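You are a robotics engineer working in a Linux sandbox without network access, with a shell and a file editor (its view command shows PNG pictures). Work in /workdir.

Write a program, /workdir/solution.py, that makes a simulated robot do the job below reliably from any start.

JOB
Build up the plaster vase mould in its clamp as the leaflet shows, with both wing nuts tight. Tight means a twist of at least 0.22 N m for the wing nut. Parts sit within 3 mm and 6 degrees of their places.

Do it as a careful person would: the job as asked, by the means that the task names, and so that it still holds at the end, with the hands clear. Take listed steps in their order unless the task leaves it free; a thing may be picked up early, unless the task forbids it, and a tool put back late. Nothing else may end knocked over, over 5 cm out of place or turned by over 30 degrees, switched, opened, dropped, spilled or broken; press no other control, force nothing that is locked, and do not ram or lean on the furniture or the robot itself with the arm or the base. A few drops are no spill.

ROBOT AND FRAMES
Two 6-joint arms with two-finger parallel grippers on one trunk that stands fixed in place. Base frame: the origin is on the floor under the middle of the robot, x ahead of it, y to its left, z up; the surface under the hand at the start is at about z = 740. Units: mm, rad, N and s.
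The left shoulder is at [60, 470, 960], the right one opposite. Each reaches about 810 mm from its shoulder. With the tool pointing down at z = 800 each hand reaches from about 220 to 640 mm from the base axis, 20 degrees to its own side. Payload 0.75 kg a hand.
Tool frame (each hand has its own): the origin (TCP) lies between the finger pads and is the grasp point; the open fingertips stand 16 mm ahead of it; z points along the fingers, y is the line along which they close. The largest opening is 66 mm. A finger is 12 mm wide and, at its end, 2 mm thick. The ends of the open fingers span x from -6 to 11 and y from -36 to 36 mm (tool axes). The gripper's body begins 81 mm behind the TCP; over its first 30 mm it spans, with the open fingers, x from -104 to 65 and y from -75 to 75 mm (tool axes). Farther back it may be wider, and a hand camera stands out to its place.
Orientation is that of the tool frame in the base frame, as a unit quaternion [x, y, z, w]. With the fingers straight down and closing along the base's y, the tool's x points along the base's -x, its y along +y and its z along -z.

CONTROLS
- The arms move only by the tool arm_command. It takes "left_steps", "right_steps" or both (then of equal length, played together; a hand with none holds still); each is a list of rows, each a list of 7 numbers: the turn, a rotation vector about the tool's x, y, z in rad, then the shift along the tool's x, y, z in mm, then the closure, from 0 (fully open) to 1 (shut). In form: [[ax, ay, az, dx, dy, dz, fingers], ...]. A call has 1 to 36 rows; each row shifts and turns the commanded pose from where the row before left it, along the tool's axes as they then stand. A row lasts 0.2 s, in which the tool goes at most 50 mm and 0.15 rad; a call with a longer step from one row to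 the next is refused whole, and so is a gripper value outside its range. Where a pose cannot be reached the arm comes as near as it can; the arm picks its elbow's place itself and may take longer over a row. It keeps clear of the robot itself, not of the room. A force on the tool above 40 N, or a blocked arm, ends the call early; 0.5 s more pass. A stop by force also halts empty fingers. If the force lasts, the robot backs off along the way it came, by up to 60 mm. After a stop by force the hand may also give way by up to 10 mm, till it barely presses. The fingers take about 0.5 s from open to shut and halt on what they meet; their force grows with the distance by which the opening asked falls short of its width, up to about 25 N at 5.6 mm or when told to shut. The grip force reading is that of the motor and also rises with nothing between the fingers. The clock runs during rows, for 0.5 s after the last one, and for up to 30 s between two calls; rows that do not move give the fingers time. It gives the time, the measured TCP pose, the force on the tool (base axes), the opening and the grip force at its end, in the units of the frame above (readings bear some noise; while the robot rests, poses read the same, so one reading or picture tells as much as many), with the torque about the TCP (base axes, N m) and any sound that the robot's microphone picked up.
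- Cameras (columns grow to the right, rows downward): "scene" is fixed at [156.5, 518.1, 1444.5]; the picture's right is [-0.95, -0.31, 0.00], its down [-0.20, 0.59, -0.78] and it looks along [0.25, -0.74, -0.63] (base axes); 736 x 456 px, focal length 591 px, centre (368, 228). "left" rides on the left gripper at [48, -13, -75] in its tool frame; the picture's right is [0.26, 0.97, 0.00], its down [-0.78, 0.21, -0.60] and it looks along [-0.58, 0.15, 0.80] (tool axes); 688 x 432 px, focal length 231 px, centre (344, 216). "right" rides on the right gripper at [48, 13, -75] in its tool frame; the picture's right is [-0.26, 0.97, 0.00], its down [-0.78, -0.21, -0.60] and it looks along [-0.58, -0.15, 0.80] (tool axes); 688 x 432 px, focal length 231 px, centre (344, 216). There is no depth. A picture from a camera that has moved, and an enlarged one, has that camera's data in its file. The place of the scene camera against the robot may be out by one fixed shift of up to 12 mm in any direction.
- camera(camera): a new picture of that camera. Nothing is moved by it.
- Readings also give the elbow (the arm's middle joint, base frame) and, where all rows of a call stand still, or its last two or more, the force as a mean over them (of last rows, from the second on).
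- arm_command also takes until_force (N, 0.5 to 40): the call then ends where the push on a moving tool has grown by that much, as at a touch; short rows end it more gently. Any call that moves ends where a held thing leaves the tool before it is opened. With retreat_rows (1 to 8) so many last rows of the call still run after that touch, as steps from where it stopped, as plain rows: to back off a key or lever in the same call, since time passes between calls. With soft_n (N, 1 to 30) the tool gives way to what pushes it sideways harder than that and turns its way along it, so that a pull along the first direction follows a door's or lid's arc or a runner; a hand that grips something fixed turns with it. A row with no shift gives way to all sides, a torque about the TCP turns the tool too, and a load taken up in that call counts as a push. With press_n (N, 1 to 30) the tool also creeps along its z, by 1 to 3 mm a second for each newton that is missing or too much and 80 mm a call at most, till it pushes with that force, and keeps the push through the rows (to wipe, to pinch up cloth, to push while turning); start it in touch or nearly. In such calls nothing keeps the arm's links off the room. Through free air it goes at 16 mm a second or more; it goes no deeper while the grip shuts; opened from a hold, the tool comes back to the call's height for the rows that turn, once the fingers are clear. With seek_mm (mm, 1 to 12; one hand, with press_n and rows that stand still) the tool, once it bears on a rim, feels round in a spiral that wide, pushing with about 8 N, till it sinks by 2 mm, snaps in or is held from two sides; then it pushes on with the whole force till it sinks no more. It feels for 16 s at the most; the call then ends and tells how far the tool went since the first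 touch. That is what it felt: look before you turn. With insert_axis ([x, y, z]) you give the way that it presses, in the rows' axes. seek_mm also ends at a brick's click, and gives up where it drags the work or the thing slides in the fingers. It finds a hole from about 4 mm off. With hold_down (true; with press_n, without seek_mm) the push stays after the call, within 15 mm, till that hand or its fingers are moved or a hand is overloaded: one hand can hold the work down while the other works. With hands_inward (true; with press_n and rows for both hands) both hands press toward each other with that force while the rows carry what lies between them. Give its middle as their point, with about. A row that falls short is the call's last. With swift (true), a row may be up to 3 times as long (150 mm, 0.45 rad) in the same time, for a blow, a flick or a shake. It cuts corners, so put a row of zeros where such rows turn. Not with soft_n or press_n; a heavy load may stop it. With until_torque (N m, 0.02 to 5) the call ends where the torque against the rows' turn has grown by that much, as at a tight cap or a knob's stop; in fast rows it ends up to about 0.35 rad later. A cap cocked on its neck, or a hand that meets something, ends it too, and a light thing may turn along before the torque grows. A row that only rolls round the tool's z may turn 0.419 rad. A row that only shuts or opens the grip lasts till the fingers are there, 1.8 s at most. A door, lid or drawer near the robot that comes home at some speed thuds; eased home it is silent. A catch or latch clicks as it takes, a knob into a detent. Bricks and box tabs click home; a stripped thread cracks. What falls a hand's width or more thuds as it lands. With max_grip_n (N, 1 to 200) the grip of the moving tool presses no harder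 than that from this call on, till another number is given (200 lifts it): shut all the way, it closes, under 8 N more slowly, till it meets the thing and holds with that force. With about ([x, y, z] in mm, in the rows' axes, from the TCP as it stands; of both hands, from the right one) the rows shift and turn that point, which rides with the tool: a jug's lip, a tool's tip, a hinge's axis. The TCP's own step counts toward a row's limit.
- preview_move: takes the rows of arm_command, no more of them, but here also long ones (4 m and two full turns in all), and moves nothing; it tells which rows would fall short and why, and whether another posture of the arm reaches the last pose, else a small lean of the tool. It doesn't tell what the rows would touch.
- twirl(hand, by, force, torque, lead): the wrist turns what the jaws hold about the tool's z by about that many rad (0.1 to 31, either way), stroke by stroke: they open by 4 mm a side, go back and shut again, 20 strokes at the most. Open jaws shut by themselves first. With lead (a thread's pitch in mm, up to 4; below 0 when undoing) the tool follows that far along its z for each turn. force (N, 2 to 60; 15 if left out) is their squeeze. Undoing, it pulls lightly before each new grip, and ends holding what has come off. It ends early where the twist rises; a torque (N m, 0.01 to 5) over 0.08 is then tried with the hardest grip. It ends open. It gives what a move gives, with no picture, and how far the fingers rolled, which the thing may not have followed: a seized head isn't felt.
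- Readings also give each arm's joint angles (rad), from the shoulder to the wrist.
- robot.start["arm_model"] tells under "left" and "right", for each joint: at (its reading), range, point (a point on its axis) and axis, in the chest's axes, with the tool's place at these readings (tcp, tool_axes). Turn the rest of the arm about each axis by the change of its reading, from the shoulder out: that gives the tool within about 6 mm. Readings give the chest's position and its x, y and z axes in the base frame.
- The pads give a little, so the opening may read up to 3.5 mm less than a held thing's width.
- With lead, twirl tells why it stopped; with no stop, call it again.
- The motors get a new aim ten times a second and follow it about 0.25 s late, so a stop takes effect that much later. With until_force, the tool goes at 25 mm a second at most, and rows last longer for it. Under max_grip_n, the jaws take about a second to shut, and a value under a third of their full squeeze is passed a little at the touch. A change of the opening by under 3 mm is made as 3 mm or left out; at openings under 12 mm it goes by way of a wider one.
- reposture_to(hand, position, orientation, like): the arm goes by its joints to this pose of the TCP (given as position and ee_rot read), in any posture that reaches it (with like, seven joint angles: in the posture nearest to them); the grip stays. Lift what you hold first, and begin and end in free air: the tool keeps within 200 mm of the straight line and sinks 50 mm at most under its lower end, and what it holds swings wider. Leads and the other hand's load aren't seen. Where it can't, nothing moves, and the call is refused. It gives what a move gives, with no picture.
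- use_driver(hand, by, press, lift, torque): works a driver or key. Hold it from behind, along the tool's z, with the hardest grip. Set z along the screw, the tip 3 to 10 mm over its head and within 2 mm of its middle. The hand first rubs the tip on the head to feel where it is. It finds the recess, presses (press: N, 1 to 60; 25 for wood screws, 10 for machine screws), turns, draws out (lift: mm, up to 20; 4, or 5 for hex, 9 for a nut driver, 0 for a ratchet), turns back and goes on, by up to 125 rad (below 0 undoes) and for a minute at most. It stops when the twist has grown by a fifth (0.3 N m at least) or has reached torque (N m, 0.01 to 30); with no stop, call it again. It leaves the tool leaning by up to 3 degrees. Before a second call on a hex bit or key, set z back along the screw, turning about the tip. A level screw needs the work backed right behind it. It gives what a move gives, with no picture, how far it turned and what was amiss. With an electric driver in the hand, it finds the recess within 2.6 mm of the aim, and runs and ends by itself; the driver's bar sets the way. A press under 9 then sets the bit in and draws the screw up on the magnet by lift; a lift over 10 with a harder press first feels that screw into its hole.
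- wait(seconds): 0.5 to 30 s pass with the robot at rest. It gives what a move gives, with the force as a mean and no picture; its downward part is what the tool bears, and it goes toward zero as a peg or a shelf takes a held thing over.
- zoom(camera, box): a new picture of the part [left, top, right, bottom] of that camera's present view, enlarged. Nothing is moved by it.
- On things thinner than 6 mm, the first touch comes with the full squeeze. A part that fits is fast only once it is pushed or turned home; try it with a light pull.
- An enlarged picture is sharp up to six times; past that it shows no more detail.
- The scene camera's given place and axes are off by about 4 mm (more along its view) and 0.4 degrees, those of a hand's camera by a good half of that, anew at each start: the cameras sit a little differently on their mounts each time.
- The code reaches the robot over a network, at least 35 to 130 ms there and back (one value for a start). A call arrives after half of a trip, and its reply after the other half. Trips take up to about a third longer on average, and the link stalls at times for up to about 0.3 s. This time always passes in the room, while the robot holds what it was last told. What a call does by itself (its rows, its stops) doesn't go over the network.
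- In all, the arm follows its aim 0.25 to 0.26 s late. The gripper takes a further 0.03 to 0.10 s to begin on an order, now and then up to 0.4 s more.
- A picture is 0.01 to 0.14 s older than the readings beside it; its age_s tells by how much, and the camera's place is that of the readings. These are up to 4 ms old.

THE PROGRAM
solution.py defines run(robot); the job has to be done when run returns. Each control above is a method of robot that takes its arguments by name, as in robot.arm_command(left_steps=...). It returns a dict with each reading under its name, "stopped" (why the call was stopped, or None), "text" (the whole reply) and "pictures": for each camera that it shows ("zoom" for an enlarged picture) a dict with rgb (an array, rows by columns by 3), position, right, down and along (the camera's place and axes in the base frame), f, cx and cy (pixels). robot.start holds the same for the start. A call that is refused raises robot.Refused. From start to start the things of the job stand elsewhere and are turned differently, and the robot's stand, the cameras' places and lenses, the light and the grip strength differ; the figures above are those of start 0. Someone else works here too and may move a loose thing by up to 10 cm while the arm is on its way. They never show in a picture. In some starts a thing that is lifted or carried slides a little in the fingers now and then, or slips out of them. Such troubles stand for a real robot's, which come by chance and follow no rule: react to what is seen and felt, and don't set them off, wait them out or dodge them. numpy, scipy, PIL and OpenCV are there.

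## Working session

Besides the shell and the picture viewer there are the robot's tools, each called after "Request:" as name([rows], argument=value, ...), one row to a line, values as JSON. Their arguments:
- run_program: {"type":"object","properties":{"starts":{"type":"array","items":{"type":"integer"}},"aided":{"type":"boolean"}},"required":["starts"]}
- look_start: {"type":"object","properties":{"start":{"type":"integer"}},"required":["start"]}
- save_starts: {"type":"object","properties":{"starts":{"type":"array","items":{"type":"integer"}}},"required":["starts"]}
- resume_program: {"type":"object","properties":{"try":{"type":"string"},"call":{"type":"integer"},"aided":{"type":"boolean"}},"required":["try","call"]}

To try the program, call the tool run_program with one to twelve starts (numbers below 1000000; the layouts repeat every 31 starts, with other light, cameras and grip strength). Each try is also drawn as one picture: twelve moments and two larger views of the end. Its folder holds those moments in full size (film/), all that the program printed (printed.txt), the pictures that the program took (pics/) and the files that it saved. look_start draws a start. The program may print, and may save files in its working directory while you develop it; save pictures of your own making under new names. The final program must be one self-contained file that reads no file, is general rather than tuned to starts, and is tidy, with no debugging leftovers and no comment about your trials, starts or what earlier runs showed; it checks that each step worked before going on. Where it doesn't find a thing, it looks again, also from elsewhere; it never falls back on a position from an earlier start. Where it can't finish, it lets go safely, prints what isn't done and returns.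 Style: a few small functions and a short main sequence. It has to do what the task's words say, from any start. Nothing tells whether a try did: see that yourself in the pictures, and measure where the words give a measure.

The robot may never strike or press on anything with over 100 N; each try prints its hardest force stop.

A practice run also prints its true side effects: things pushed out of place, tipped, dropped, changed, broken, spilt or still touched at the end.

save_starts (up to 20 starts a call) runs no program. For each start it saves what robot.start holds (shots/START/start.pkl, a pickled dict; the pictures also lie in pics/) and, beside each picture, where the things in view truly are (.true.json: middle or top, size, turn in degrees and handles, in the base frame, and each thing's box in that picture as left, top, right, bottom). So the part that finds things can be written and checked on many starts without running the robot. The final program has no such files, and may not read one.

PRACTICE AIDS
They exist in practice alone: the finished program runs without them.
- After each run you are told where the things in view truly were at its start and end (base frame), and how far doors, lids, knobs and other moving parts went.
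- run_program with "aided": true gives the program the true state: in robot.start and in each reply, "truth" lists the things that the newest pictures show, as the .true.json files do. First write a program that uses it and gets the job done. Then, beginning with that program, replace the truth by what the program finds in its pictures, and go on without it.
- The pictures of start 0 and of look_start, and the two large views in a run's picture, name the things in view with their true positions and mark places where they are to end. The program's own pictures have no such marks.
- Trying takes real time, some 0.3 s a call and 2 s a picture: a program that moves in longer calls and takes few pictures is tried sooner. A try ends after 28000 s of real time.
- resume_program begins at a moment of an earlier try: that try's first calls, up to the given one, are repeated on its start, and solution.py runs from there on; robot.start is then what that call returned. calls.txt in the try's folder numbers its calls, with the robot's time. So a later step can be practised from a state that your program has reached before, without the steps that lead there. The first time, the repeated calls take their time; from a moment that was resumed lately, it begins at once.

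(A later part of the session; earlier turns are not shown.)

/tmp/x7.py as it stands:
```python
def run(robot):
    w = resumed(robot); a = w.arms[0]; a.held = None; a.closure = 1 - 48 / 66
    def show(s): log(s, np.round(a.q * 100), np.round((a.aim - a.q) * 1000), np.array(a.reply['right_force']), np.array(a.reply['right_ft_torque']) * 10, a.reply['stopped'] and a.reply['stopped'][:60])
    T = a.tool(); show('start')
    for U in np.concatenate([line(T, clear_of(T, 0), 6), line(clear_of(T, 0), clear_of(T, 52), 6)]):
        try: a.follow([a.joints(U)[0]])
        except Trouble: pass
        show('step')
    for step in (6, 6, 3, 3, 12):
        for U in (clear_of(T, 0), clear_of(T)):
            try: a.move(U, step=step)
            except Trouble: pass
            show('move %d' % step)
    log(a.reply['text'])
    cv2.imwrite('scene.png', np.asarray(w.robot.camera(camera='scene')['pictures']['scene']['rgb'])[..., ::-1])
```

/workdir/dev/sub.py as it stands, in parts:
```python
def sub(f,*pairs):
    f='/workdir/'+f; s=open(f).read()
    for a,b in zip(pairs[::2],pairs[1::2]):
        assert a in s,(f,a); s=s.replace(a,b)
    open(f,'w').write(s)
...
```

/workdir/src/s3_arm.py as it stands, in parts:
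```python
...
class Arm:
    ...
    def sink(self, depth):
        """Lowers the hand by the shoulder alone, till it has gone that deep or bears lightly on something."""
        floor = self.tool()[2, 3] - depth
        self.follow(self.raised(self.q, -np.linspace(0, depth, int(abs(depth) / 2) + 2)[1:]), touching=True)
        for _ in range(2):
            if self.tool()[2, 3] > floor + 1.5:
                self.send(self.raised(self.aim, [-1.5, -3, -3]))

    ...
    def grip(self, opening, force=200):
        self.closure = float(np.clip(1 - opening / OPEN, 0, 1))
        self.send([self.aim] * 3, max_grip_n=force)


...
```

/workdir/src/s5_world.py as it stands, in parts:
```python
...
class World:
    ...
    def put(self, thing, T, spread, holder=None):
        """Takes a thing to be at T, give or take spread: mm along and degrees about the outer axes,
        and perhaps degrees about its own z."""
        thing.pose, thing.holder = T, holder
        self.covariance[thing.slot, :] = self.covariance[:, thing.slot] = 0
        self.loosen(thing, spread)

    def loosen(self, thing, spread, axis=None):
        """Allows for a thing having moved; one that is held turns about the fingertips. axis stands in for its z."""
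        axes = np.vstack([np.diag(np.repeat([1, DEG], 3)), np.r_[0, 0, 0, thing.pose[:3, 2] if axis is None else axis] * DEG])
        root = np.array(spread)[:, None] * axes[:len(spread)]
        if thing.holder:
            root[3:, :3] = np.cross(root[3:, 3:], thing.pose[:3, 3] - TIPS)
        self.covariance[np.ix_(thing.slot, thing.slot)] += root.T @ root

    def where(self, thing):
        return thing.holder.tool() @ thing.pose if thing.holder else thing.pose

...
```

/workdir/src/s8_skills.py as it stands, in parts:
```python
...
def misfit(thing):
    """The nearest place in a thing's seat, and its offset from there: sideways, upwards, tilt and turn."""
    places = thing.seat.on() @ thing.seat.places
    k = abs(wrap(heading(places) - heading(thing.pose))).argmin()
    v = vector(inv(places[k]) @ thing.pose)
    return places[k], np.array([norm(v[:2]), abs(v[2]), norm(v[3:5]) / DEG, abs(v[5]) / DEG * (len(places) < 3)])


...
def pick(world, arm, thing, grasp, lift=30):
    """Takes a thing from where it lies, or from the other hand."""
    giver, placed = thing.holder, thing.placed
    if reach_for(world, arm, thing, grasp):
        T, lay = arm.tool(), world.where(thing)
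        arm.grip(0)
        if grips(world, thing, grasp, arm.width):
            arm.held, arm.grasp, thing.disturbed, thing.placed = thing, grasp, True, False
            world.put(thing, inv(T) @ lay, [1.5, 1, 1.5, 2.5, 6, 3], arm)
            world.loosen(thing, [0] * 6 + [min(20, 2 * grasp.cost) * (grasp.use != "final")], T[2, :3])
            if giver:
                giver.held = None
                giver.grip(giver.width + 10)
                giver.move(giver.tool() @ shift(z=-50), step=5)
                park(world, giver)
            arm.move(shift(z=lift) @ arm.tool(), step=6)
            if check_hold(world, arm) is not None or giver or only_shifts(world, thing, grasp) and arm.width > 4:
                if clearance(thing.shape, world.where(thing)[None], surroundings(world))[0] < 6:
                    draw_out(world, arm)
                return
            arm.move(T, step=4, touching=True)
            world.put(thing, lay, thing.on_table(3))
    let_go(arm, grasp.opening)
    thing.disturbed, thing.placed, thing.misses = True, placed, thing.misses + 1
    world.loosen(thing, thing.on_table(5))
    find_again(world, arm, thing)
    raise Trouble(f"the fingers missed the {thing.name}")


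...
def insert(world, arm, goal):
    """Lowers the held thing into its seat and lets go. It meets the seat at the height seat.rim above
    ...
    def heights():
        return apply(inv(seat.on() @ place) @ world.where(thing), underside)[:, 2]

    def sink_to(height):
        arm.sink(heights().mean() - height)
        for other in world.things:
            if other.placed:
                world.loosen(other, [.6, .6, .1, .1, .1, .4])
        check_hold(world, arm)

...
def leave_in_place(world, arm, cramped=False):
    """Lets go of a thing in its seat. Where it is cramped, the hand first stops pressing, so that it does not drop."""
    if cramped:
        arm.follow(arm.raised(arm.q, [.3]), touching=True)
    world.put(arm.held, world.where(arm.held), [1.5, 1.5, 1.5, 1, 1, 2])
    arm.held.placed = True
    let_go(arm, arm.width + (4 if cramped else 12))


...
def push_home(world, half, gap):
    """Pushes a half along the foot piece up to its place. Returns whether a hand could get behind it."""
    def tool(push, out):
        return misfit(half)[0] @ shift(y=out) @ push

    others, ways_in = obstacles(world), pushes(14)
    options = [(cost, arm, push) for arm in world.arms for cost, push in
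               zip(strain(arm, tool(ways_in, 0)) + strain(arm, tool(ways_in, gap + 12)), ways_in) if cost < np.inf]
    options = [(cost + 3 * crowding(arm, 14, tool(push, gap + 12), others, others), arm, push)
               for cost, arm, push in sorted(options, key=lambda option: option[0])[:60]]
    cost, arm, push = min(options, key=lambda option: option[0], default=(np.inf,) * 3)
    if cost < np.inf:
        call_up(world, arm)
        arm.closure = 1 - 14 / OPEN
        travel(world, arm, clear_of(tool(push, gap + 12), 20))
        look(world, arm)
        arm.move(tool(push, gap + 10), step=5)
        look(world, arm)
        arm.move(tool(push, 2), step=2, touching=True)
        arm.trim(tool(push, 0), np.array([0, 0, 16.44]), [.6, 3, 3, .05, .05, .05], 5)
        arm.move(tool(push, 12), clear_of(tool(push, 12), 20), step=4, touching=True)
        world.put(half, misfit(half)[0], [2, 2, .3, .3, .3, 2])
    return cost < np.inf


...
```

```bash
cd /workdir && cat src/s7*.py; cat build.sh dev/harness.py dev/x1.py dev/x5.py dev/x7.py dev/sum.sh
```

```text
# --------------------------------------------------------------- planning

Grasp = collections.namedtuple("Grasp", "pose width opening use cost")


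def grasps(point, yaws, leans, width, opening, depth=5, use="final", cost=0, frame=np.eye(4)):
    """Grasps whose fingertips go down to a point, with the lowest depth mm of their pads centred on it.
    The fingers close across the heading yaw and lean along it. use is "final" if the grasp may put the
    thing in its place and take it out, "wide" if it leaves a gap to the part beside that place, "give" if
    it leaves room for the other hand, "level" if it suits only a thing that has not rolled, else "shift"."""
    outline = np.array([[-16.1, 0, -24], [-1.7, 0, 16.44], [8, 0, 16.44], [16.1, 0, -24]])
    found = []
    for lean in turn(Y, PI - np.array(leans) * DEG):
        x, _, z = apply(lean, sample(outline[:-1], outline[1:], .5)[0]).T
        x = x[z < z.min() + depth]
        tips = shift(-(x.min() + x.max()) / 2, 0, -z.min()) @ lean
        poses = frame @ shift(*point) @ turn(Z, np.array(yaws) * DEG) @ tips
        found += [Grasp(T, width, opening, use, cost) for T in poses]
    return found


def half_grasps():
    """By the flat faces beside the neck, leaning away from the keys; for a far half also askew. With a
    finger in the neck, a half can be taken from against the other one."""
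    found = grasps((0, 22, 62), (0, 180), range(-10, 11, 5), 27, 41, 9, cost=14)
    for side, way in itertools.product((-1, 1), repeat=2):
        found += grasps((17 * side, 18.6, 61), [90 - 90 * way], side * way * np.arange(0, 49, 6), 37, 52, 14, "wide")
    askew = [a for a in itertools.product((0, -15, 15, -30, 30), (0, -13, 13, -26, 26)) if norm(a) < 34]
    for (x, side), way, (yaw, tilt) in itertools.product(((-17, -1), (-17, 1), (17, 1)), (-1, 1), askew):
        frame = shift(x, 18.6, 58) @ turn(Z, yaw * DEG) @ turn(X, tilt * DEG)
        found += grasps((0, 0, 0), [90 - 90 * way], side * way * np.array([22, 30, 39, 48]), 37,
                        OPEN if yaw or tilt else 52, 14, "shift", 1 + abs(yaw) / 2 + abs(tilt), frame)
    return found


def nut_grasps():
    """Across the wing tips from above; for a lying nut also by the hub's ends, or across it."""
    lying = functools.partial(grasps, depth=7, frame=inv(LYING))
    across = [g for side in (-1, 1) for yaw in (44, 54, 64) for g in lying(
        (5 * side, -9.7, 2), (side * yaw, side * yaw + 180), LEANS, 32, 48, depth=13, use="level", cost=7 + abs(yaw - 54) / 3)]
    return [*grasps((0, 0, 8), (-90, 90), range(-28, 29, 4), 38, 54, 10),
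            *lying((0, -5.5, 5.5), (0, 180), range(-21, 22, 7), 11, 24, use="give"),
            *lying((0, -5.5, 5.5), (0, 180), (-42, -35, -28, 28, 35, 42), 11, 24, use="shift", cost=3),
            *lying((0, -5.5, 9), (-20, 20, 160, 200), LEANS, 14, 30, use="shift", cost=8),
            *lying((0, -16, 2.5), (-90, 90), LEANS, 38, 54, use="level", cost=2),
            *lying((0, -16, 2.5), (-90, 90), (-50, -45, -40, 40, 45, 50), 38, 54, use="level", cost=4),
            *across]


AROUND, LEANS = range(0, 360, 15), range(-42, 43, 7)
GRASPS = {
    "foot piece": grasps((0, 0, 17.4), AROUND, LEANS, 36, 56),
    "mould half": half_grasps(),
    "band": [g for y in (-1, 1) for way in (-1, 1) for g in grasps(
        (0, 52 * y, 3), [90 * y * way], way * np.arange(-40, -9, 5), 13, 30, cost=5 * (way < 0))],
    "collar": grasps((0, 0, 12), AROUND, LEANS, 54, OPEN, 6),
    "bar": [g for opening in (64, 56) for g in grasps(
        (0, 0, 2.8), (0, 180), range(-36, 37, 4), 46, opening, cost=(64 - opening) / 4)],
    "wing nut": nut_grasps()}
BODY, LEAFLET, FENCE = body_shape(), leaflet_shape(), fence_shape()


def surroundings(world):
    """(shape, pose) of what stands round the work."""
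    if world.clamp.pose is None:
        return []
    centre = shift(*world.clamp.pose[:3, 3])
    return [(LEAFLET, centre @ world.leaflet), (FENCE, centre)]


def obstacles(world, but=()):
    """The same for all that stands in a hand's way."""
    lying = [t for t in world.things if t.pose is not None and not t.holder and t not in but]
    return [(t.shape, t.pose) for t in lying] + surroundings(world)


def hand(T, opening):
    return [(finger_shape(opening), T), (BODY, T)]


def clearance(shape, T, others, limit=25.0):
    """For each pose of a shape, its distance from the nearest of the others, if under limit."""
    gaps = np.full(len(T), limit)
    for other, U in others:
        M = inv(U) @ T
        middle = apply(M, shape.middle[None])[:, 0]
        near = norm(middle - middle.clip(other.low, other.high), axis=1) < shape.radius + limit
        if near.any():
            gaps[near] = np.min([gaps[near], other.gaps(apply(M[near], shape.wire), limit),
                                 shape.gaps(apply(inv(M[near]), other.wire), limit)], 0)
    return gaps


def stand_clearance(points):
    """How far rows of points keep from the room that the robot reserves for its own stand."""
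    return (points[..., ::2] - [185, 833]).max(-1).min(-1)


def arm_clearance(arm, T, others, opening=OPEN):
    """The same for the gripper's body and the forearm, and with the table and the robot's stand."""
    _, elbow, wrist, _, read = arm.frames(arm.joints(T)[0])
    forearm = np.linspace(elbow[:, :3, 3], wrist[:, :3, 3], 16, axis=1)
    return np.min([*(shape.gaps(apply(inv(U), forearm), 75) - 50 for shape, U in others),
                   clearance(BODY, T, others), BODY.lowest(T),
                   stand_clearance(apply(read, BODY.wire)) + 11,
                   stand_clearance(apply(read, finger_shape(opening).wire)) + 1], 0)


def clear_of(T, up=40):
    """The pose from which the fingers come in to a grasp at T."""
    return shift(z=up) @ T @ shift(z=-15)


def strain(arm, T, margin=1.0):
    """How awkward it is to work at the tool poses T; infinite if the arm cannot."""
    costs = np.full(T.shape[:-2], np.inf)
    upright = (T[..., 2, 2] < -.6) & (BODY.lowest(T) > 0)
    if not upright.any():
        return costs
    q, possible = arm.joints(T[upright])
    q, upright[upright] = q[possible], possible
    F, cost = arm.forward(q), 8 * (1 + T[upright][:, 2, 2])
    possible = stand_clearance(apply(F, np.vstack(BODY.corners))) > -12
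    for q in (q, arm.inverse(clear_of(F))):
        room = np.minimum(q - arm.low, arm.high - q)
        possible &= (room > margin * np.array([0, .02, .1, .1, .05, .1])).all(-1)
        cost += 2.5 * (np.maximum(0, 1 - room / [.3, .1, .5, 2.2, .4, .5]) ** 2).sum(-1)
    costs[upright] = np.where(possible, cost, np.inf)
    return costs


def crowding(arm, opening, T, others, finger_room):
    """The cost of what stands near the hand while it works at T."""
    T = np.array([T, clear_of(T, 0), clear_of(T, 20), clear_of(T)])
    gap = min(arm_clearance(arm, T, others, opening).min() + 2, clearance(finger_shape(opening), T, finger_room).min())
    return max(0, 40 / (gap + 1) - 2) if gap > 1 else np.inf


def free_spots(world, thing, others, gap):
    """Poses on the table in which a thing could be set down."""
    clamp = world.clamp.pose[:2, 3]
    points = lattice(clamp + [[-195, -195], [101, 261]], 1.9 * gap, TABLE)
    T = (shift(*points.T)[:, None] @ turn(Z, np.arange(12) * PI / 6)).reshape(-1, 4, 4)
    T = np.concatenate([T @ rest for rest in thing.rests[:2]])
    T = T[apply(T, thing.shape.wire)[..., 0].min(1) > clamp[0] - 235]
    return np.random.default_rng(0).permutation(T[clearance(thing.shape, T, others, gap) == gap])[:900]


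def air_spots(giver):
    """Poses in which one hand can hold a nut out to the other."""
    facing = turn(Z, PI * (giver.sign < 0)) @ turn(X, PI / 4) @ turn(Z, np.array([-25, 0, 25]) * DEG)
    return [*shift(320, 0, 850) @ facing, *shift(320, 0, 940) @ facing]


def cheapest(leave, arrive, goal, first):
    """The best chain of (stop, option) pairs from stop 0 to a goal, by way of one of the first stops."""
    value = np.where(goal, 0, np.inf)
    for _ in range(4):
        onward = arrive + value[:, None]
        value = np.where(goal, 0, (leave + onward.min(0)).min(1))
    chain, stop = [], 0
    while not goal[stop]:
        allowed = onward if chain else np.where(first[:, None], onward, np.inf)
        total = leave[stop] + allowed.min(0)
        if not np.isfinite(total.min()) or len(chain) > 10:
            return []
        chain += [(stop, total.argmin()), (allowed[:, total.argmin()].argmin(), total.argmin())]
        stop = chain[-1][0]
    return chain


def rules(thing, stops, options):
    """Extra costs of leaving each stop with each option, and of arriving there."""
    kind, giver = (np.array(column)[:, None] for column in list(zip(*stops))[1:])
    use, sign = np.array([g.use for _, g in options]), np.array([arm.sign for arm, _ in options])
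    takes, gives = (use == "final") & (sign == -giver), (use == "give") & (sign == giver)
    leave = np.where(giver, takes, (kind == "start") & (not thing.holder) | (kind == "table") & (use != "level"))
    arrive = np.where(kind == "air", gives, (kind == "table") | (kind == "goal") & np.isin(use, ["final", "wide"]))
    if thing.holder:
        leave[:, -1] = kind[:, 0] == "start"
    extra = [12 + g.cost + 30 * (g.use == "level" and thing.disturbed and not thing.holder) for _, g in options]
    return np.where(leave, extra, np.inf), np.where(arrive, 6 * thing.relays * (kind == "table"), np.inf)


def worthwhile(world, thing):
    """The (arm, grasp) pairs to plan with: the plain ones, and a few awkward ones that get at the thing where it lies."""
    def gets_at(arm, grasp):
        T = entry(thing.pose, grasp)
        return strain(arm, T[None])[0] < np.inf and crowding(arm, grasp.opening, T, others, others) < np.inf

    others, grasps = obstacles(world, [thing]), sorted(GRASPS[thing.name], key=lambda grasp: grasp.cost)
    plain = [(arm, g) for g in grasps for arm in world.arms if g.use != "shift" or g.cost < 4]
    if thing.holder:
        return [*plain, (thing.holder, thing.holder.grasp._replace(pose=inv(thing.pose), cost=0))]
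    awkward = ((arm, g) for g in grasps for arm in world.arms if g.use == "shift" and g.cost >= 4 and gets_at(arm, g))
    return [*plain, *itertools.islice(awkward, 20)]


Leg = collections.namedtuple("Leg", "arm grasp end kind room")


def plan(world, thing, direct=True, ahead=()):
    """The first leg of the best way to bring a thing to its seat, by way of the table or the other hand if
    need be; unless direct it leads to the table, clear of the (shape, pose) that will be there (ahead).
    Gives the arm, the grasp, the thing's pose at the leg's end, the kind of that stop, and the room
    that the whole way needs."""
    holder, options = thing.holder, worthwhile(world, thing)
    now, loose = obstacles(world, [thing]), obstacles(world, [thing, *(t for t in world.things if t.placed)])
    stops = [(world.where(thing), "start", holder.sign if holder and holder.grasp.use == "give" else 0)]
    stops += [(T, "goal", 0) for T in thing.seat.on() @ thing.seat.places]
    if thing in world.nuts:
        stops += [(T, "air", arm.sign) for arm in world.arms for T in air_spots(arm)]

    def tool(stop, k):
        return stops[stop][0] @ options[k][1].pose if stop else entry(stops[0][0], options[k][1])

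    def crowded(stop, k, k_before):
        (place, kind, giver), (arm, grasp) = stops[stop], options[k]
        others = now + [(shape, U) for shape, U in ahead if shape.colour and kind != "start"]
        if giver == -arm.sign:
            others += hand(tool(stop, k_before), options[k_before][1].width)
        if kind == "start" and finger_shape(grasp.opening).lowest(tool(stop, k)) < .3:
            return np.inf
        seated = kind == "goal" or kind == "start" and thing.placed and grasp.use == "final"
        extra = 2 * grasp.cost * (kind == "goal")
        if kind == "goal" and thing in world.nuts:
            extra += min(strain(arm, (place @ turn(Z, -.8) @ grasp.pose)[None], .5)[0], 30)
        return extra + crowding(arm, grasp.opening, tool(stop, k), others, loose if seated else others)

    for gap in (0, 20.0, 9.0)[not direct:]:
        stops += [(T, "table", 0) for T in free_spots(world, thing, now + list(ahead), gap)] if gap else []
        places, kind, _ = (np.array(column) for column in zip(*stops))
        leave, arrive = rules(thing, stops, options)
        cost, wanted, checked = np.full(leave.shape, np.inf), np.isfinite(np.minimum(leave, arrive)), set()
        for k, (arm, grasp) in enumerate(options):
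            T = np.concatenate([[tool(0, k)], places[1:] @ grasp.pose])
            cost[wanted[:, k], k] = strain(arm, T[wanted[:, k]]) + 1
        if holder:
            cost[1:, -1], cost[0, -1] = strain(holder, T[1:], .2), 0
            checked.add((0, len(options) - 1))
        first = direct | (kind == "table")
        while not checked.issuperset(chain := cheapest(leave + cost, arrive + cost, kind == "goal", first)):
            for pair, before in zip(chain, [(0, -1), *chain]):
                cost[pair] += 0 if pair in checked else crowded(*pair, before[1]) - 1
            checked.update(chain)
        if chain and (gap or sum(cost[pair] for pair in chain) < 9 * len(chain)):
            needed = [(thing.shape, stops[stop][0]) for stop, _ in chain[1::2]]
            needed += [part for pair in chain for part in hand(tool(*pair), options[pair[1]][1].opening)]
            return Leg(*options[chain[1][1]], *stops[chain[1][0]][:2], needed)
    raise NoWay(f"found no way to move the {thing.name}")


def entry(T, grasp):
    """The tool pose in which the open fingers come round a thing at T."""
    if grasp.use == "level":
        T = T @ turn(Z, -np.arctan(T[2, 0] / (T[2, 1] + 1e-9)))
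    return T @ grasp.pose


def eased(length):
    """Fractions of a way, slow at both ends, one for each row."""
    return (1 - np.cos(np.linspace(0, PI, int(np.ceil(length / 22)) + 2))) / 2


def rising(arm, q, height):
    """Joint path that raises the hand from q, drawing it in where the arm would be too short."""
    T, wrist = arm.forward(q), arm.frames(q)[2][:3, 3] - arm.base[:3, 3]
    up = height * eased(height)
    reach = np.sqrt(np.maximum(max(norm(wrist), 590) ** 2 - (wrist[2] + up) ** 2, 0)) / norm(wrist[:2])
    path = arm.inverse(shift(*np.outer(wrist[:2], np.minimum(reach - 1, 0)), up) @ T)
    return np.clip(path, np.minimum(arm.low, q), np.maximum(arm.high, q))


def room(world, arm, T):
    """For each tool pose, how far the hand and what it holds keep from all else."""
    other, opening = world.other(arm), round(arm.width if arm.held else OPEN * (1 - arm.closure))
    others = obstacles(world) + hand(other.tool(), other.width)
    gaps = [arm_clearance(arm, T, others, opening) + 5]
    for shape, U in [(finger_shape(opening), T)] + ([(arm.held.shape, T @ arm.held.pose)] if arm.held else []):
        gaps += [clearance(shape, U, others), shape.lowest(U)]
    return np.min(gaps, 0)


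def route(world, arm, q):
    """Joint paths to q: up and across, as high as the hand has to go, and then down. None if there is no clear way."""
    def rated(path, escape=False):
        gaps = room(world, arm, arm.tool(path))
        return path, ((25 - gaps) ** 2).sum() / 10 + 1e4 * (gaps.min() < (min(0, gaps[0] - 2) if escape else 0))

    @functools.cache
    def lift(at_end, height):
        return rated(rising(arm, q if at_end else arm.q, height), True)

    best = None, 1e4
    for i, j in sorted(itertools.product((0, 40, 80, 130, 190), repeat=2), key=sum):
        cost = (i + j) / 4
        if cost < best[1] and (cost := cost + lift(False, i)[1] + lift(True, j)[1]) < best[1]:
            up, down = lift(False, i)[0], lift(True, j)[0]
            turned = down[-1] - up[-1]
            across, more = rated(up[-1] + turned * eased(norm(turned * [600, 600, 400, 250, 250, 250]))[:, None])
            if cost + more < best[1]:
                best = ([*up[1:-1], *across], list(down[-2::-1]) * (j > 0)), cost + more
    return best[0]


def draw_out(world, arm):
    """Takes the hand a little way from what is too near or overhangs it."""
    steps = np.vstack([np.zeros(3), [0, 0, 30], *(ring(r, z, n=12) for r in (15, 30, 45) for z in (0, 20))])
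    half_way, T = shift(*steps.T / 2) @ arm.tool(), shift(*steps.T) @ arm.tool()
    merit = np.minimum(room(world, arm, T), 12) + np.minimum(room(world, arm, half_way), 6) - norm(steps, axis=1) / 15
    arm.move(T[np.argmax(merit - 99 * ~arm.joints(T)[1])], step=4)


def ways(world, arm, T):
    q, possible = arm.joints(T)
    if not possible:
        raise Trouble(f"the {arm.side} arm does not reach")
    paths = route(world, arm, q)
    if paths is None:
        draw_out(world, arm)
        paths = route(world, arm, q)
    if paths is None:
        raise Trouble(f"found no clear way for the {arm.side} arm")
    return paths


def travel(world, arm, T):
    over, down = ways(world, arm, T)
    arm.follow(over + down)

#!/bin/bash
cd /workdir; cat src/s[0-9]*.py "$@" > solution.py; python3 -c "import ast;ast.parse(open('solution.py').read())"; python3 -m pyflakes solution.py 2>/dev/null | head; wc -l solution.py

# ======================= development harness =======================
import pickle, time, os, sys, traceback
np.set_printoptions(precision=1, suppress=True, linewidth=220)
class Dbg: calls = 0; pics = 0; t0 = time.time(); f = None; truth = None; world = None
def log(*a):
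    if Dbg.f is None: Dbg.f = open('log.txt', 'w')
    print('%3d' % Dbg.calls, *a, file=Dbg.f, flush=True)
class Spy:
    def __init__(s, robot): s.r = robot; s.start = robot.start; s.Refused = robot.Refused
    def __getattr__(s, name):
        f = getattr(s.r, name)
        def g(**k):
            Dbg.calls += 1
            r = f(**k)
            if r.get('pictures'): Dbg.pic = list(r['pictures'].values())[0]
            if r.get('truth'): Dbg.truth = r['truth']
            if r.get('stopped'): log('STOPPED', name, r['stopped'])
            for l in r['text'].split('\n'):
                if 'sound' in l or 'heard' in l or 'short' in l or name in ('twirl',) and not l.startswith(('left', 'right', 'chest', 'clock')): log('TEXT', l[:200])
            return r
        return g
def fmt(v): return np.array2string(np.r_[v[:3], np.array(v[3:]) / DEG], separator=' ')
def overlay(w, arm, scale=1):
    v = arm.view; im = cv2.resize(np.uint8((v.rgb - 4).clip(0, 255)), None, fx=scale, fy=scale)
    for t in w.things:
        if t.pose is None: continue
        M = w.relative(arm, t)[0]; i = visible(v, t.shape, M, w.blockers(arm, t))
        for u in (v.project(apply(M, t.shape.points[i])) + .5) * scale - .5: cv2.circle(im, (int(u[0] * 8), int(u[1] * 8)), 4, (255, 0, 0), -1, cv2.LINE_AA, 3)
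    return im
_look = look
def look(world, arm, anew=None):
    before = arm.tool(); hb = arm.held.pose.copy() if arm.held else None
    state = pickle.dumps(snapshot(world))
    seen = _look(world, arm, anew)
    os.makedirs('ov', exist_ok=True); cv2.imwrite('ov/%03d.jpg' % Dbg.calls, overlay(world, arm)[..., ::-1]); open('ov/%03d.pkl' % Dbg.calls, 'wb').write(state)
    pickle.dump((arm.side, {**Dbg.pic, 'rgb': cv2.imencode('.png', np.asarray(Dbg.pic['rgb']))[1]}, Dbg.truth), open('ov/%03d.pic' % Dbg.calls, 'wb'))
    log('look', arm.side[0] + ' anew' * bool(anew), ' '.join('%s%s%d' % (t.name[:2], '' if s else '!', 100 * t.support) for t, s in seen.items() if s is not None), 'dtool', fmt(arm.offset(before, TIPS)),
        '' if hb is None else 'dheld' + fmt(vector(inv(hb) @ arm.held.pose)))
    return seen
def snapshot(w):
    return dict(arms=[{k: (tuple(v) if k == 'grasp' and v else v if k != 'held' or v is None else w.things.index(v)) for k, v in a.__dict__.items() if k not in ('robot', 'view', 'reply')} for a in w.arms],
                things=[{k: (v if k != 'holder' or v is None else w.arms.index(v)) for k, v in t.__dict__.items() if k not in ('shape', 'rests', 'seat')} for t in w.things],
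                cov=w.covariance, last=[w.last[a] for a in w.arms], leaflet=w.leaflet, calls=Dbg.calls, order=[w.things.index(t) for t in w.halves + w.nuts])
def restore(w, s):
    for a, d in zip(w.arms, s['arms']):
        a.__dict__.update(d); a.grasp = a.grasp and Grasp(*a.grasp[:3], *a.grasp[-2:]); a.held = None if d['held'] is None else w.things[d['held']]
    for t, d in zip(w.things, s['things']):
        t.__dict__.update(d); t.holder = None if d['holder'] is None else w.arms[d['holder']]
    w.covariance, w.leaflet, Dbg.calls = s['cov'], s.get('leaflet', shift(s.get('back', 0), -55)), s['calls']; w.last = dict(zip(w.arms, s['last']))
    order = s.get('order')
    if not order:
        far = lambda t: t.placed and not t.holder and t.pose is not None and t.pose[0, 3] - w.clamp.pose[0, 3] + 20 * t.pose[0, 1]
        order = sorted([4, 5], key=lambda i: -(far(w.things[i]) or 0)) + sorted([7, 8], key=lambda i: w.things[i].placed and w.things[i].pose[1, 3] - w.clamp.pose[1, 3])
    keep = [t.pose for t in w.things]
    for k, i in enumerate(order): w.things[i].pose = shift(-k, k)
    assign_seats(w)
    for t, p in zip(w.things, keep): t.pose = p
def traced(name, show=lambda *a, **k: '', after=lambda r, *a, **k: None, owner=None):
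    f = getattr(owner, name) if owner else globals()[name]
    def g(*a, **k):
        s = show(*a, **k)
        if s is not None: log(name.upper(), s, 't%d' % (time.time() - Dbg.t0))
        r = f(*a, **k); s = after(r, *a, **k)
        if s is not None: log(' ', name, s)
        return r
    if owner: setattr(owner, name, g)
    else: globals()[name] = g
def rel(w, t): return fmt(np.r_[(inv(w.clamp.pose) @ w.where(t))[:3, 3], vector(inv(w.clamp.pose) @ w.where(t))[3:]])
acos = lambda v: np.arccos(np.clip(v, -1, 1))
none = lambda *a, **k: None
traced('pick', lambda w, a, t, g, **k: '%s %s w%g lean %d tw %s at %s' % (a.side, t.name, g.width, acos(-entry(w.where(t), g)[2, 2]) / DEG, g.use, rel(w, t)), lambda r, w, a, t, g, **k: 'in hand vs plan ' + fmt(vector(g.pose @ t.pose)))
traced('set_down'); traced('insert'); traced('put_aside'); traced('make_room'); traced('survey'); traced('find_clamp')
traced('travel', none, lambda r, w, a, T: fmt(a.offset(T, TIPS)))
traced('locate', none, lambda r, w, t, *s: '%s %s %s' % (t.name, r, rel(w, t) if r else ''))
traced('search', none, lambda r, w, t, *a, **k: '%s %.2f %s' % (t.name, r[1], k or ''))
traced('push_home', none, lambda r, w, h, g: '%s %.1f' % (r, g)); traced('draw_home'); traced('find_leaflet', none, lambda r, w, s: fmt(vector(w.leaflet)))
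traced('leave_in_place', lambda w, a, *_, **k: rel(w, a.held) + str(a.tool()[:3, 3]), lambda r, w, a, *_, **k: ' '.join(t.name[:2] + rel(w, t) for t in w.things[1:] if t.pose is not None and norm((t.pose - w.clamp.pose)[:2, 3]) < 90))
traced('move', none, lambda r, a, *P, **k: '%s miss %s F %s' % ('touch' if k.get('touching') else '', fmt(a.offset(P[-1], a.held.pose[:3, 3] if a.held else TIPS)), np.array(a.reply[a.side + '_force'])), Arm)
traced('trim', none, lambda r, a, T, p, *_: '%s %s' % (r, fmt(a.offset(T, p))), Arm)
traced('grip', none, lambda r, a, o, *_, **k: '%g -> %.1f %.1fN %s' % (o, a.width, a.reply[a.side + '_finger_force'], a.tool()[:3, 3]), Arm)
traced('roll', none, lambda r, a, by, **k: '%.2f -> %.2f aim %.2f twist %.2f F %s' % (by, a.q[5], a.aim[5], a.twist, np.array(a.reply[a.side + '_force'])), Arm)
traced('plan', none, lambda r, w, t, *a: '%s %s %s w%g lean %d t%d' % (r[0].side, r[3], r[1].use, r[1].width, acos(-(r[2] @ r[1].pose)[2, 2]) / DEG, time.time() - Dbg.t0))
traced('sits', none, lambda r, w, t, *a: '%s %s %s' % (t.name, r, misfit(t)[1]))
traced('inspect', none, lambda r, w, t, *y: '%s %s %s s%.2f' % (t.name, rel(w, t), misfit(t)[1], t.support)); traced('carry'); traced('draw_out')
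traced('sink', none, lambda r, a, d: '%.1f %s F %s' % (d, rel(Dbg.world, a.held), np.array(a.reply[a.side + '_force'])), Arm)
traced('check_hold', none, lambda r, w, a, *_: '%s %s' % (r and round(r, 1), rel(w, a.held)))
traced('start_thread', after=lambda r, w, a: '%s %s' % (r, rel(w, a.held)))
traced('follow', none, lambda r, a, P, **k: None if not k.get('touching') or len(P) > 12 or not a.held or a.held.name != 'wing nut' else '%s F %s' % (rel(Dbg.world, a.held), np.array(a.reply[a.side + '_force'])), Arm)
traced('fork_post', none, lambda r, w, n: '%s %d' % (r[0].side, acos(r[1][2, 2]) / DEG))
traced('fork_pose', none, lambda r, w, a, n, t: rel(w, n))
traced('screw', lambda w, *a: save(w) or ''); traced('bring', lambda w, t, *a: save(w) or t.name)
def note(t): log('TROUBLE', t)
def save(w):
    Dbg.world = w
    pickle.dump(snapshot(w), open('state%03d.pkl' % Dbg.calls, 'wb')); log('SAVED', Dbg.calls)
_run = run
def run(robot):
    try:
        _run(Spy(robot)); log('END t%d' % (time.time() - Dbg.t0))
    except Exception:
        log(traceback.format_exc()); print(traceback.format_exc()[-100:])
_build = build
def build(w):
    Dbg.world = w
    try:
        _build(w); log('DONE')
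    except Exception:
        log('FAILED', traceback.format_exc()); raise
def run(robot):
    w = resumed(robot)
    try:
        if not w.foot.placed: fetch_forward(w); bring(w, w.foot)
        if not any(h.placed or h.holder for h in w.halves): fetch_forward(w)
        if not w.band.placed and not w.band.holder: close_mould(w)
        for thing in w.band, w.collar, w.bar:
            if not thing.placed: bring(w, thing)
        for nut in w.nuts:
            if not nut.placed or nut.pose[2, 3] > 894.9: fasten(w, nut, .4)
        log('DONE t%d' % (time.time() - Dbg.t0)); print('DONE')
    except Exception:
        log('FAILED', traceback.format_exc()); print(traceback.format_exc()[-100:])
    for arm in w.arms: withdraw(w, arm)
def run(robot):
    w = resumed(robot)
    try:
        if w.halves[1].placed: bring(w, w.halves[0]); bring(w, w.halves[1])
        else: bring(w, w.halves[1]); bring(w, w.halves[0])
        log('DONE t%d' % (time.time() - Dbg.t0)); print('DONE')
    except Exception:
        log('FAILED', traceback.format_exc()); print(traceback.format_exc()[-100:])
#!/bin/bash
# one line per run: parts with their calls, troubles
for d in "$@"; do echo "== $d"; awk '/ BRING | SCREW /{printf "%s %s%s ", $1, ($2=="SCREW"?"SCREW":$3), ""} / sits .*False/{printf "\n   %s\n", $0} /TROUBLE|STOPPED|TEXT|DONE|FAILED|^Trouble|Error/{if ($0 !~ /twist|torque/) printf "\n   %s\n", substr($0,1,130)}' /workdir/runs/$d/log.txt | grep -v '^ *$' | uniq; echo; done
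```

```bash
cd /workdir && cat dev/sub.py && python3 - <<'E'
import sys; sys.path.insert(0,'dev')
from sub import *
sub('src/s8_skills.py',
'''        arm.sink(heights().mean() - height)
        for other in world.things:
            if other.placed:
                world.loosen(other, [.6, .6, .1, .1, .1, .4])
''','''        arm.sink(heights().mean() - height)
        world.jostle(.6)
''',
'''    world.put(arm.held, world.where(arm.held), [1.5, 1.5, 1.5, 1, 1, 2])
''','''    world.jostle(1.5 if arm.held in world.halves else .5)
    world.put(arm.held, world.where(arm.held), [1.5, 1.5, 1.5, 1, 1, 2])
''',
'''        world.put(half, misfit(half)[0], [2, 2, .3, .3, .3, 2])
''','''        world.put(half, misfit(half)[0], [1, 1, .3, .3, .3, 2])
        world.jostle(2)
''',
'''        T, lay = arm.tool(), world.where(thing)
        arm.grip(0)
''','''        T, lay = arm.tool(), world.where(thing)
        arm.grip(0)
        world.jostle(1.5 * placed)
''')
sub('src/s5_world.py',
'''    def where(self, thing):
''','''    def jostle(self, by):
        """Allows for the things in the clamp having been pushed about by some mm."""
        for thing in self.things:
            if thing.placed and thing.pose is not None:
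                self.loosen(thing, by * np.array([1, 1, .15, .15, .15, .6]))

    def where(self, thing):
''')
E
python3 dev/res.py 031_start36 122 && ./build.sh dev/harness.py dev/state.py dev/x7.py; ls runs | tail -20
```

```text
def sub(f,*pairs):
    f='/workdir/'+f; s=open(f).read()
    for a,b in zip(pairs[::2],pairs[1::2]):
        assert a in s,(f,a); s=s.replace(a,b)
    open(f,'w').write(s)
def between(f,a,b,new):
    f='/workdir/'+f; s=open(f).read(); i=s.index(a); j=s.index(b,i) if b else len(s)
    open(f,'w').write(s[:i]+new+s[j:])
2015 solution.py
027_start39
027_start46
027_start47
027_start48
028_start10
029_start10
030_start10
031_start31
031_start32
031_start33
031_start34
031_start36
031_start37
031_start38
031_start39
031_start42
031_start44
031_start45
031_start47
032_start36
```

Request:
resume_program(try="031_start36", call=122, aided=true)

```text
start 36: the program ran to its end; ended at 665 s after 103 calls; force stops 0; side effects: none; picture: runs/033_start36/film.png
truly, at the start (base frame, mm): plaster foot piece middle [518.0, -220.0, 754.0], turned -3.0 degrees; plaster mould half middle [534.0, 228.0, 780.0], turned 15.0 degrees; plaster mould half middle [355.0, 188.0, 780.0], turned 144.0 degrees; mould band middle [302.0, -197.0, 748.0], turned -19.0 degrees; plaster pouring collar middle [551.0, 125.0, 754.0], turned 136.0 degrees; clamp bar middle [295.0, 18.0, 747.0], turned 86.0 degrees; wing nut middle [270.0, 228.0, 748.0], turned 117.0 degrees; wing nut middle [546.0, 16.0, 748.0], turned -123.0 degrees; drilled post middle [495.0, 350.0, 838.0], turned -90.0 degrees; firing rod middle [355.0, 311.0, 763.0], turned 0.0 degrees; firing rod middle [355.0, 351.0, 763.0], turned 0.0 degrees; rod rest middle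 [400.0, 350.0, 753.0], turned -90.0 degrees; firing rod middle [355.0, 391.0, 763.0], turned 0.0 degrees; square foot middle [420.0, 510.0, 759.0], turned -90.0 degrees; mould leaflet middle [713.0, -82.0, 873.0], turned -89.0 degrees
truly, at the end (base frame, mm): plaster foot piece middle [440.0, -30.0, 772.0], turned 89.0 degrees; plaster mould half middle [458.0, -31.0, 816.0], turned -91.0 degrees; plaster mould half middle [421.0, -30.0, 816.0], turned 89.0 degrees; mould band middle [302.0, -197.0, 748.0], turned -19.0 degrees; plaster pouring collar middle [279.0, 173.0, 754.0], turned 180.0 degrees; clamp bar middle [295.0, 18.0, 747.0], turned 86.0 degrees; wing nut middle [270.0, 228.0, 748.0], turned 117.0 degrees; wing nut middle [527.0, 26.0, 748.0], turned -10.0 degrees; mould leaflet middle [713.0, -82.0, 873.0], turned -89.0 degrees; firing rod middle [355.0, 391.0, 763.0], turned 0.0 degrees; firing rod middle [355.0, 351.0, 763.0], turned 0.0 degrees; firing rod middle [355.0, 311.0, 763.0], turned 0.0 degrees; drilled post middle [495.0, 350.0, 838.0], turned -90.0 degrees; rod rest middle [400.0, 350.0, 753.0], turned -90.0 degrees; square foot middle [420.0, 510.0, 759.0], turned -90.0 degrees
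truly, parts that move: brown post carton front top flap turns from 90 (shut) to 0 (open) degrees: 0 at the start, 0 to 0 on the way, 0 at the end; brown post carton left top flap turns from 90 (shut) to 0 (open) degrees: 0 at the start, 0 to 0 on the way, 0 at the end
DONE
```

```bash
cd /workdir && grep -E "leave_in|LEAVE|sits|inspect|TROUBLE|BRING|push_home|DRAW|sink|grip " runs/033_start36/log.txt | cut -c1-260
```

```text
122 BRING mould half t446
129   grip 0 -> 36.4 29.4N [367.9 176.3 818.9]
141   sink 10.2 [ 1.6 13.2 36.4  0.1 -0.2 -0.2] F [-3.4  3.8  0.9]
145   sink 2.1 [ 1.  13.7 36.4  0.3 -0.2  0.1] F [-6.8  9.8  4.5]
146 LEAVE_IN_PLACE [ 1.3 13.7 36.4  0.2 -0.4  0.1][406.  -47.8 855.2] t521
148   grip 40.4 -> 40.6 0.0N [405.4 -48.4 855.3]
149   leave_in_place fo[ 0.7 -0.2 18.2  0.1 -0.  -0.5] mo[ 1.2 13.6 36.5  0.1 -0.5 -0. ] mo[  0.5   0.   36.   -0.2   0.4 179.4]
159   push_home True 13.8
161   inspect mould half [ 0.7 -1.3 36.  -0.3  0.   0. ] [3.1 0.  0.3 0. ] s0.89
163   inspect mould half [ 1.4 -0.8 35.9 -0.1 -0.2  0.1] [3.1 0.1 0.3 0.1] s0.89
165   inspect mould half [ 0.8 -1.4 36.  -0.3  0.   0.1] [3.4 0.  0.3 0.1] s0.86
167   inspect mould half [ 1.4 -0.8 36.  -0.1 -0.3  0.1] [3.1 0.  0.3 0.1] s0.89
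167   sits mould half False [3.1 0.  0.3 0.1]
175   grip 0 -> 27.3 29.3N [415.8 -31.7 853.5]
188   sink 11.5 [ 0.4  5.  36.9  0.1 -0.3 -0.4] F [-4.5 -6.2 -1.6]
195   sink 4.8 [ 0.8 -0.8 36.7  0.1  0.3  0.4] F [1.6 2.7 5.3]
196 LEAVE_IN_PLACE [ 1.  -0.9 36.4  0.1  0.1  0.6][415.9 -30.9 854. ] t694
197   grip 38.9 -> 38.8 0.0N [415.3 -31.8 852.1]
198   leave_in_place fo[ 0.5 -0.6 18.   0.3  0.1 -0.2] mo[ 1.  -0.9 36.4  0.1  0.1  0.6] mo[   1.    -2.6   35.9    0.3   -0.3 -179.9]
200   inspect mould half [ 1.2 -1.8 36.  -0.4  0.1  0.5] [1.8 0.  0.4 0.5] s0.82
200   sits mould half True [1.8 0.  0.4 0.5]
200 BRING mould half t710
200   push_home False 2.5
200 DRAW_HOME  t710
209   grip 0 -> 27.6 28.9N [461.9 -31.  856.8]
221   sink 2.5 [  3.3  -0.7  41.9   0.    0.3 180. ] F [-3.1 -2.8  7.3]
221 LEAVE_IN_PLACE [  3.3  -0.7  41.9   0.    0.3 180. ][462.2 -33.  857.2] t761
222   grip 38.9 -> 38.8 0.1N [462.2 -33.2 857.8]
223   leave_in_place fo[ 0.3 -0.  18.1  0.4  0.  -0.8] mo[ 0.3 -0.2 36.6 -0.2  0.  -1.5] mo[  3.3  -0.7  41.9   0.    0.3 180. ]
225   inspect mould half [ -0.3  -0.2  36.   -0.3   0.1 179.4] [0.4 0.  0.2 0.6] s0.94
225   sits mould half True [0.4 0.  0.2 0.6]
```

```bash
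cd /workdir && export OMP_NUM_THREADS=1 OPENBLAS_NUM_THREADS=1; sed -n '/^146/,$p' runs/033_start36/log.txt | cut -c1-210 | head -120; cat dev/tr.py
```

```text
146 look l mo87 mo95 cl88 ba100 wi91 ba100 dtool [ 0.1 -0.1  0.1  0.   0.   0.1] dheld[ 0.3 -0.   0.1 -0.  -0.2  0. ]
146   check_hold 0.4 [ 1.3 13.7 36.4  0.2 -0.4  0.1]
146 LEAVE_IN_PLACE [ 1.3 13.7 36.4  0.2 -0.4  0.1][406.  -47.8 855.2] t521
148   grip 40.4 -> 40.6 0.0N [405.4 -48.4 855.3]
149   move  miss [-1.  -1.  -1.5  0.1  0.3 -0.1] F [-0.1 -0.9 -4.1]
149   leave_in_place fo[ 0.7 -0.2 18.2  0.1 -0.  -0.5] mo[ 1.2 13.6 36.5  0.1 -0.5 -0. ] mo[  0.5   0.   36.   -0.2   0.4 179.4]
151   travel [ 4.3 -3.5 -1.8  1.6  1.5 -0.1]
153   travel [ 3.7 -1.4 12.5  1.3 -0.5 -0.6]
154 look r mo90 cl88 ba100 ba99 dtool [-1.  -0.7 -0.3 -0.1 -0.1 -0. ] 
155   move  miss [ 1.2 -0.6  3.9  0.6  0.  -0. ] F [1.1 1.9 2.1]
156 look r mo93 cl99 ba100 ba94 dtool [-0.2  0.   0.3  0.1 -0.   0.1] 
157   move touch miss [ 3.9  0.6  3.9  0.7 -0.6 -0.2] F [-4.2 -5.6  1.3]
158   trim True [ 0.5 -1.2  1.7 -0.5 -0.3 -0.1]
159   move touch miss [ 2.3  0.8  4.9  0.6 -0.8 -0.1] F [-0.6 -2.4 -3.7]
159   push_home True 13.8
160   travel [ 0.2 -0.7  4.1  0.5 -0.5 -0.2]
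161 look r mo89 mo81 fo87 cl87 ba97 co94 wi83 dtool [-0.3 -0.8 -0.5  0.1 -0.1  0.1] 
161   inspect mould half [ 0.7 -1.3 36.  -0.3  0.   0. ] [3.1 0.  0.3 0. ] s0.89
162   travel [ 0.2 -0.4  0.8 -0.2 -0.1  0.2]
163 look r mo94 mo89 fo85 cl86 ba99 wi77 dtool [-0.5  0.4  0.1  0.1  0.  -0.1] 
163   inspect mould half [ 1.4 -0.8 35.9 -0.1 -0.2  0.1] [3.1 0.1 0.3 0.1] s0.89
164   travel [-0.4  0.9  1.7  0.4 -0.1 -0.2]
165 look r mo87 mo83 fo90 cl87 ba87 co96 wi86 dtool [ 0.1 -0.3 -0.2 -0.   0.  -0. ] 
165   inspect mould half [ 0.8 -1.4 36.  -0.3  0.   0.1] [3.4 0.  0.3 0.1] s0.86
166   travel [-0.3 -0.4 -1.1 -0.1  0.2  0.2]
167 look r mo92 mo85 fo86 cl86 ba98 wi89 dtool [-0.   0.4  0.3 -0.  -0.1  0. ] 
167   inspect mould half [ 1.4 -0.8 36.  -0.1 -0.3  0.1] [3.1 0.  0.3 0.1] s0.89
167   sits mould half False [3.1 0.  0.3 0.1]
167   plan right table final w27 lean 4 t622
167 PICK right mould half w27 lean 5 tw final at [ 1.4 -0.8 36.  -0.1 -0.3  0.1] t622
169   travel [ 0.6  0.2  0.6  0.3  0.1 -0.1]
170 look r mo88 mo96 fo88 cl89 wi92 ba100 ba77 dtool [-1.  -0.9 -0.3  0.1 -0.   0. ] 
171   move  miss [ 0.1 -1.5 -1.   0.1  0.   0. ] F [1.  2.8 2.9]
172 look r mo95 mo95 fo86 cl85 wi100 ba100 ba78 dtool [ 0.1  0.2  0.2 -0.1 -0.  -0.1] 
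173   move  miss [-0.  -0.  -0.4 -0.3 -0.2 -0. ] F [2.9 3.2 2.5]
173   trim True [-0.  -0.  -0.4 -0.3 -0.2 -0. ]
174   move  miss [ 0.1 -0.1  1.  -0.1  0.3  0. ] F [1.4 1.3 3.2]
175   grip 0 -> 27.3 29.3N [415.8 -31.7 853.5]
176   move  miss [ 3.8  3.9  9.9  0.9 -0.7 -0. ] F [-0.6 -0.8 -7. ]
177 look r mo92 mo93 fo100 cl100 ba100 ba83 dtool [ 0.2  0.1  0.1 -0.   0.   0. ] dheld[ 2.9 -3.   0.9 -1.6 -2.7 -0.3]
177   check_hold 5.2 [-0.2  1.  56.7 -0.9 -1.9 -0.3]
177   pick in hand vs plan [ 2.7 -2.8  1.8 -1.4 -2.6 -0.3]
177   plan right goal final w27 lean 2 t653
177 INSERT  t653
177 CARRY  t653
179 look r mo88 mo90 fo92 cl100 ba100 ba55 dtool [-0.   0.1 -0.2 -0.   0.   0.1] dheld[ 0. -0.  0. -0. -0.  0.]
179   check_hold 0.1 [-1.4 15.8 65.9  0.1  0.3 -0. ]
180   move  miss [-0.5  0.2 -2.4 -0.  -0.2 -0. ] F [-8.3 -9.5 -3. ]
181 look r mo80 mo98 fo95 cl95 ba100 ba82 dtool [-0.2 -0.2  0.   0.  -0.  -0. ] dheld[-0.1 -0.  -0.  -0.   0.1  0. ]
181   check_hold 0.2 [ 2.7  1.1 58.6 -0.5 -0.7  0. ]
182   move  miss [-1.7 -0.8 -1.4 -0.2  0.2  0.1] F [1.7 3.  0.1]
185   trim True [-0.7 -0.2  0.1 -0.2  0.2  0.2]
186 look r mo88 mo97 fo98 cl100 ba100 ba81 dtool [ 0.3  0.5  0.4 -0.1  0.1  0.1] dheld[-0.  0.  0.  0.  0. -0.]
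186   check_hold 0.0 [ 2.5  1.3 49.8 -0.9 -1.1 -0.3]
188   sink 11.5 [ 0.4  5.  36.9  0.1 -0.3 -0.4] F [-4.5 -6.2 -1.6]
189 look r mo94 mo99 fo100 cl100 ba100 ba84 dtool [-0.2 -0.1 -0.5  0.   0.  -0. ] dheld[-0.2  0.   0.   0.   0.1 -0.1]
189   check_hold 0.2 [ 0.4  4.8 37.4  0.1 -0.1 -0.5]
190   move touch miss [ 1.  -1.2 -3.  -0.1 -0.1  0.1] F [-10.6 -11.5  -3.5]
192   trim True [-0.4  0.1 -0.3  0.2  0.  -0.2]
195   sink 4.8 [ 0.8 -0.8 36.7  0.1  0.3  0.4] F [1.6 2.7 5.3]
196 look r mo94 mo92 fo98 cl86 ba100 ba91 dtool [-0.   0.1  0.3 -0.  -0.1 -0. ] dheld[ 0.3 -0.1 -0.  -0.1 -0.2  0.1]
196   check_hold 0.4 [ 1.  -0.9 36.4  0.1  0.1  0.6]
196 LEAVE_IN_PLACE [ 1.  -0.9 36.4  0.1  0.1  0.6][415.9 -30.9 854. ] t694
197   grip 38.9 -> 38.8 0.0N [415.3 -31.8 852.1]
198   move  miss [-0.2 -0.6 -4.4 -0.2  0.  -0.2] F [-1.7 -1.2 -4.3]
198   leave_in_place fo[ 0.5 -0.6 18.   0.3  0.1 -0.2] mo[ 1.  -0.9 36.4  0.1  0.1  0.6] mo[   1.    -2.6   35.9    0.3   -0.3 -179.9]
199   travel [ 0.1 -0.9 -5.3 -0.7  0.6  0.4]
200 look r mo75 mo89 fo91 cl89 ba99 co93 wi79 dtool [-0.5  0.1 -0.  -0.   0.  -0.1] 
200   inspect mould half [ 1.2 -1.8 36.  -0.4  0.1  0.5] [1.8 0.  0.4 0.5] s0.82
200   sits mould half True [1.8 0.  0.4 0.5]
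200 SAVED 200
200 BRING mould half t710
200   push_home False 2.5
200 DRAW_HOME  t710
200 PICK right mould half w27 lean 10 tw final at [   1.2   -2.9   36.     0.2   -0.4 -180. ] t711
201   travel [ 1.1 -0.5 -0.3 -0.2 -0.4 -0.1]
202 look r mo80 mo89 fo100 wi82 cl93 ba100 ba98 dtool [-0.7 -0.9 -0.2  0.1 -0.   0. ] 
203   move  miss [ 0.   0.3  6.2  0.2 -0.1 -0.1] F [7.8 8.4 1.1]
204 look r mo73 mo90 fo100 wi86 cl91 ba100 ba100 dtool [ 0.2  0.2 -0.1 -0.1 -0.1 -0. ] 
205   move  miss [-1.7  0.6 -4.2 -0.   0.4 -0.3] F [-0.5 -1.1  2. ]
207   trim True [ 0.3  1.2  2.8  0.6 -0.1  0.1]
208   move  miss [ 1.1 -2.4 -2.9 -0.4 -0.   0. ] F [0.7 0.5 3.2]
209   grip 0 -> 27.6 28.9N [461.9 -31.  856.8]
210   move  miss [-0.2  1.3  0.9  0.2  0.1 -0.8] F [ 0.8 -0.6  2.2]
211 look r mo75 mo54 fo100 wi90 cl90 ba100 dtool [-0.2  0.1  0.1 -0.1  0.1  0.1] dheld[-2.7 -2.2  0.7 -0.4 -0.2 -3.4]
212 look r anew mo85 mo67 wi89 cl90 ba100 dtool [ 0.   0.1 -0.1 -0.   0.   0. ] dheld[-6.9 -0.8  5.8 -0.   2.  -1. ]
212   check_hold 12.7 [  7.2  -1.1  41.8  -2.4   0.6 177.8]
212   pick in hand vs plan [-6.8 -1.5  3.6 -0.3  1.4 -4.4]
213   move touch miss [ 0.3 -4.3 -4.8 -0.6  0.2  0.4] F [-8.6 -7.9  0.9]
218   trim False [-0.1 -2.9 -4.6 -0.1  0.2 -0.3]
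221   sink 2.5 [  3.3  -0.7  41.9   0.    0.3 180. ] F [-3.1 -2.8  7.3]
221 LEAVE_IN_PLACE [  3.3  -0.7  41.9   0.    0.3 180. ][462.2 -33.  857.2] t761
222   grip 38.9 -> 38.8 0.1N [462.2 -33.2 857.8]
223   move  miss [ 0.6  0.7  3.5  0.2 -0.5  0.8] F [-1.2 -1.6 -3.9]
223   leave_in_place fo[ 0.3 -0.  18.1  0.4  0.  -0.8] mo[ 0.3 -0.2 36.6 -0.2  0.  -1.5] mo[  3.3  -0.7  41.9   0.    0.3 180. ]
224   travel [ 0.1 -0.2 -4.5 -0.4  0.7  0.2]
225 look r mo93 mo84 fo97 cl92 ba96 wi96 co97 wi78 dtool [-0.6 -0.  -0.2  0.1  0.1 -0.1] 
225   inspect mould half [ -0.3  -0.2  36.   -0.3   0.1 179.4] [0.4 0.  0.2 0.6] s0.94
225   sits mould half True [0.4 0.  0.2 0.6]
225 DONE t775
import pickle,sys,glob
# tr.py RUN name call... : truth of the named things
run,name=sys.argv[1:3]
calls=[int(c) for c in sys.argv[3:]] or sorted(int(f[-7:-4]) for f in glob.glob(f'/workdir/runs/{run}/ov/*.pic'))
last=None
for c in calls:
    s,p,t=pickle.load(open(f'/workdir/runs/{run}/ov/{c:03d}.pic','rb'))
    o=' | '.join('%s %s y%g t%g'%(x['name'][-4:],[int(v) for v in x['centre']],x['yaw'],x['tilt']) for x in t if any(n in x['name'] for n in name.split(',')))
    if o and o!=last: print(c,o); last=o
```

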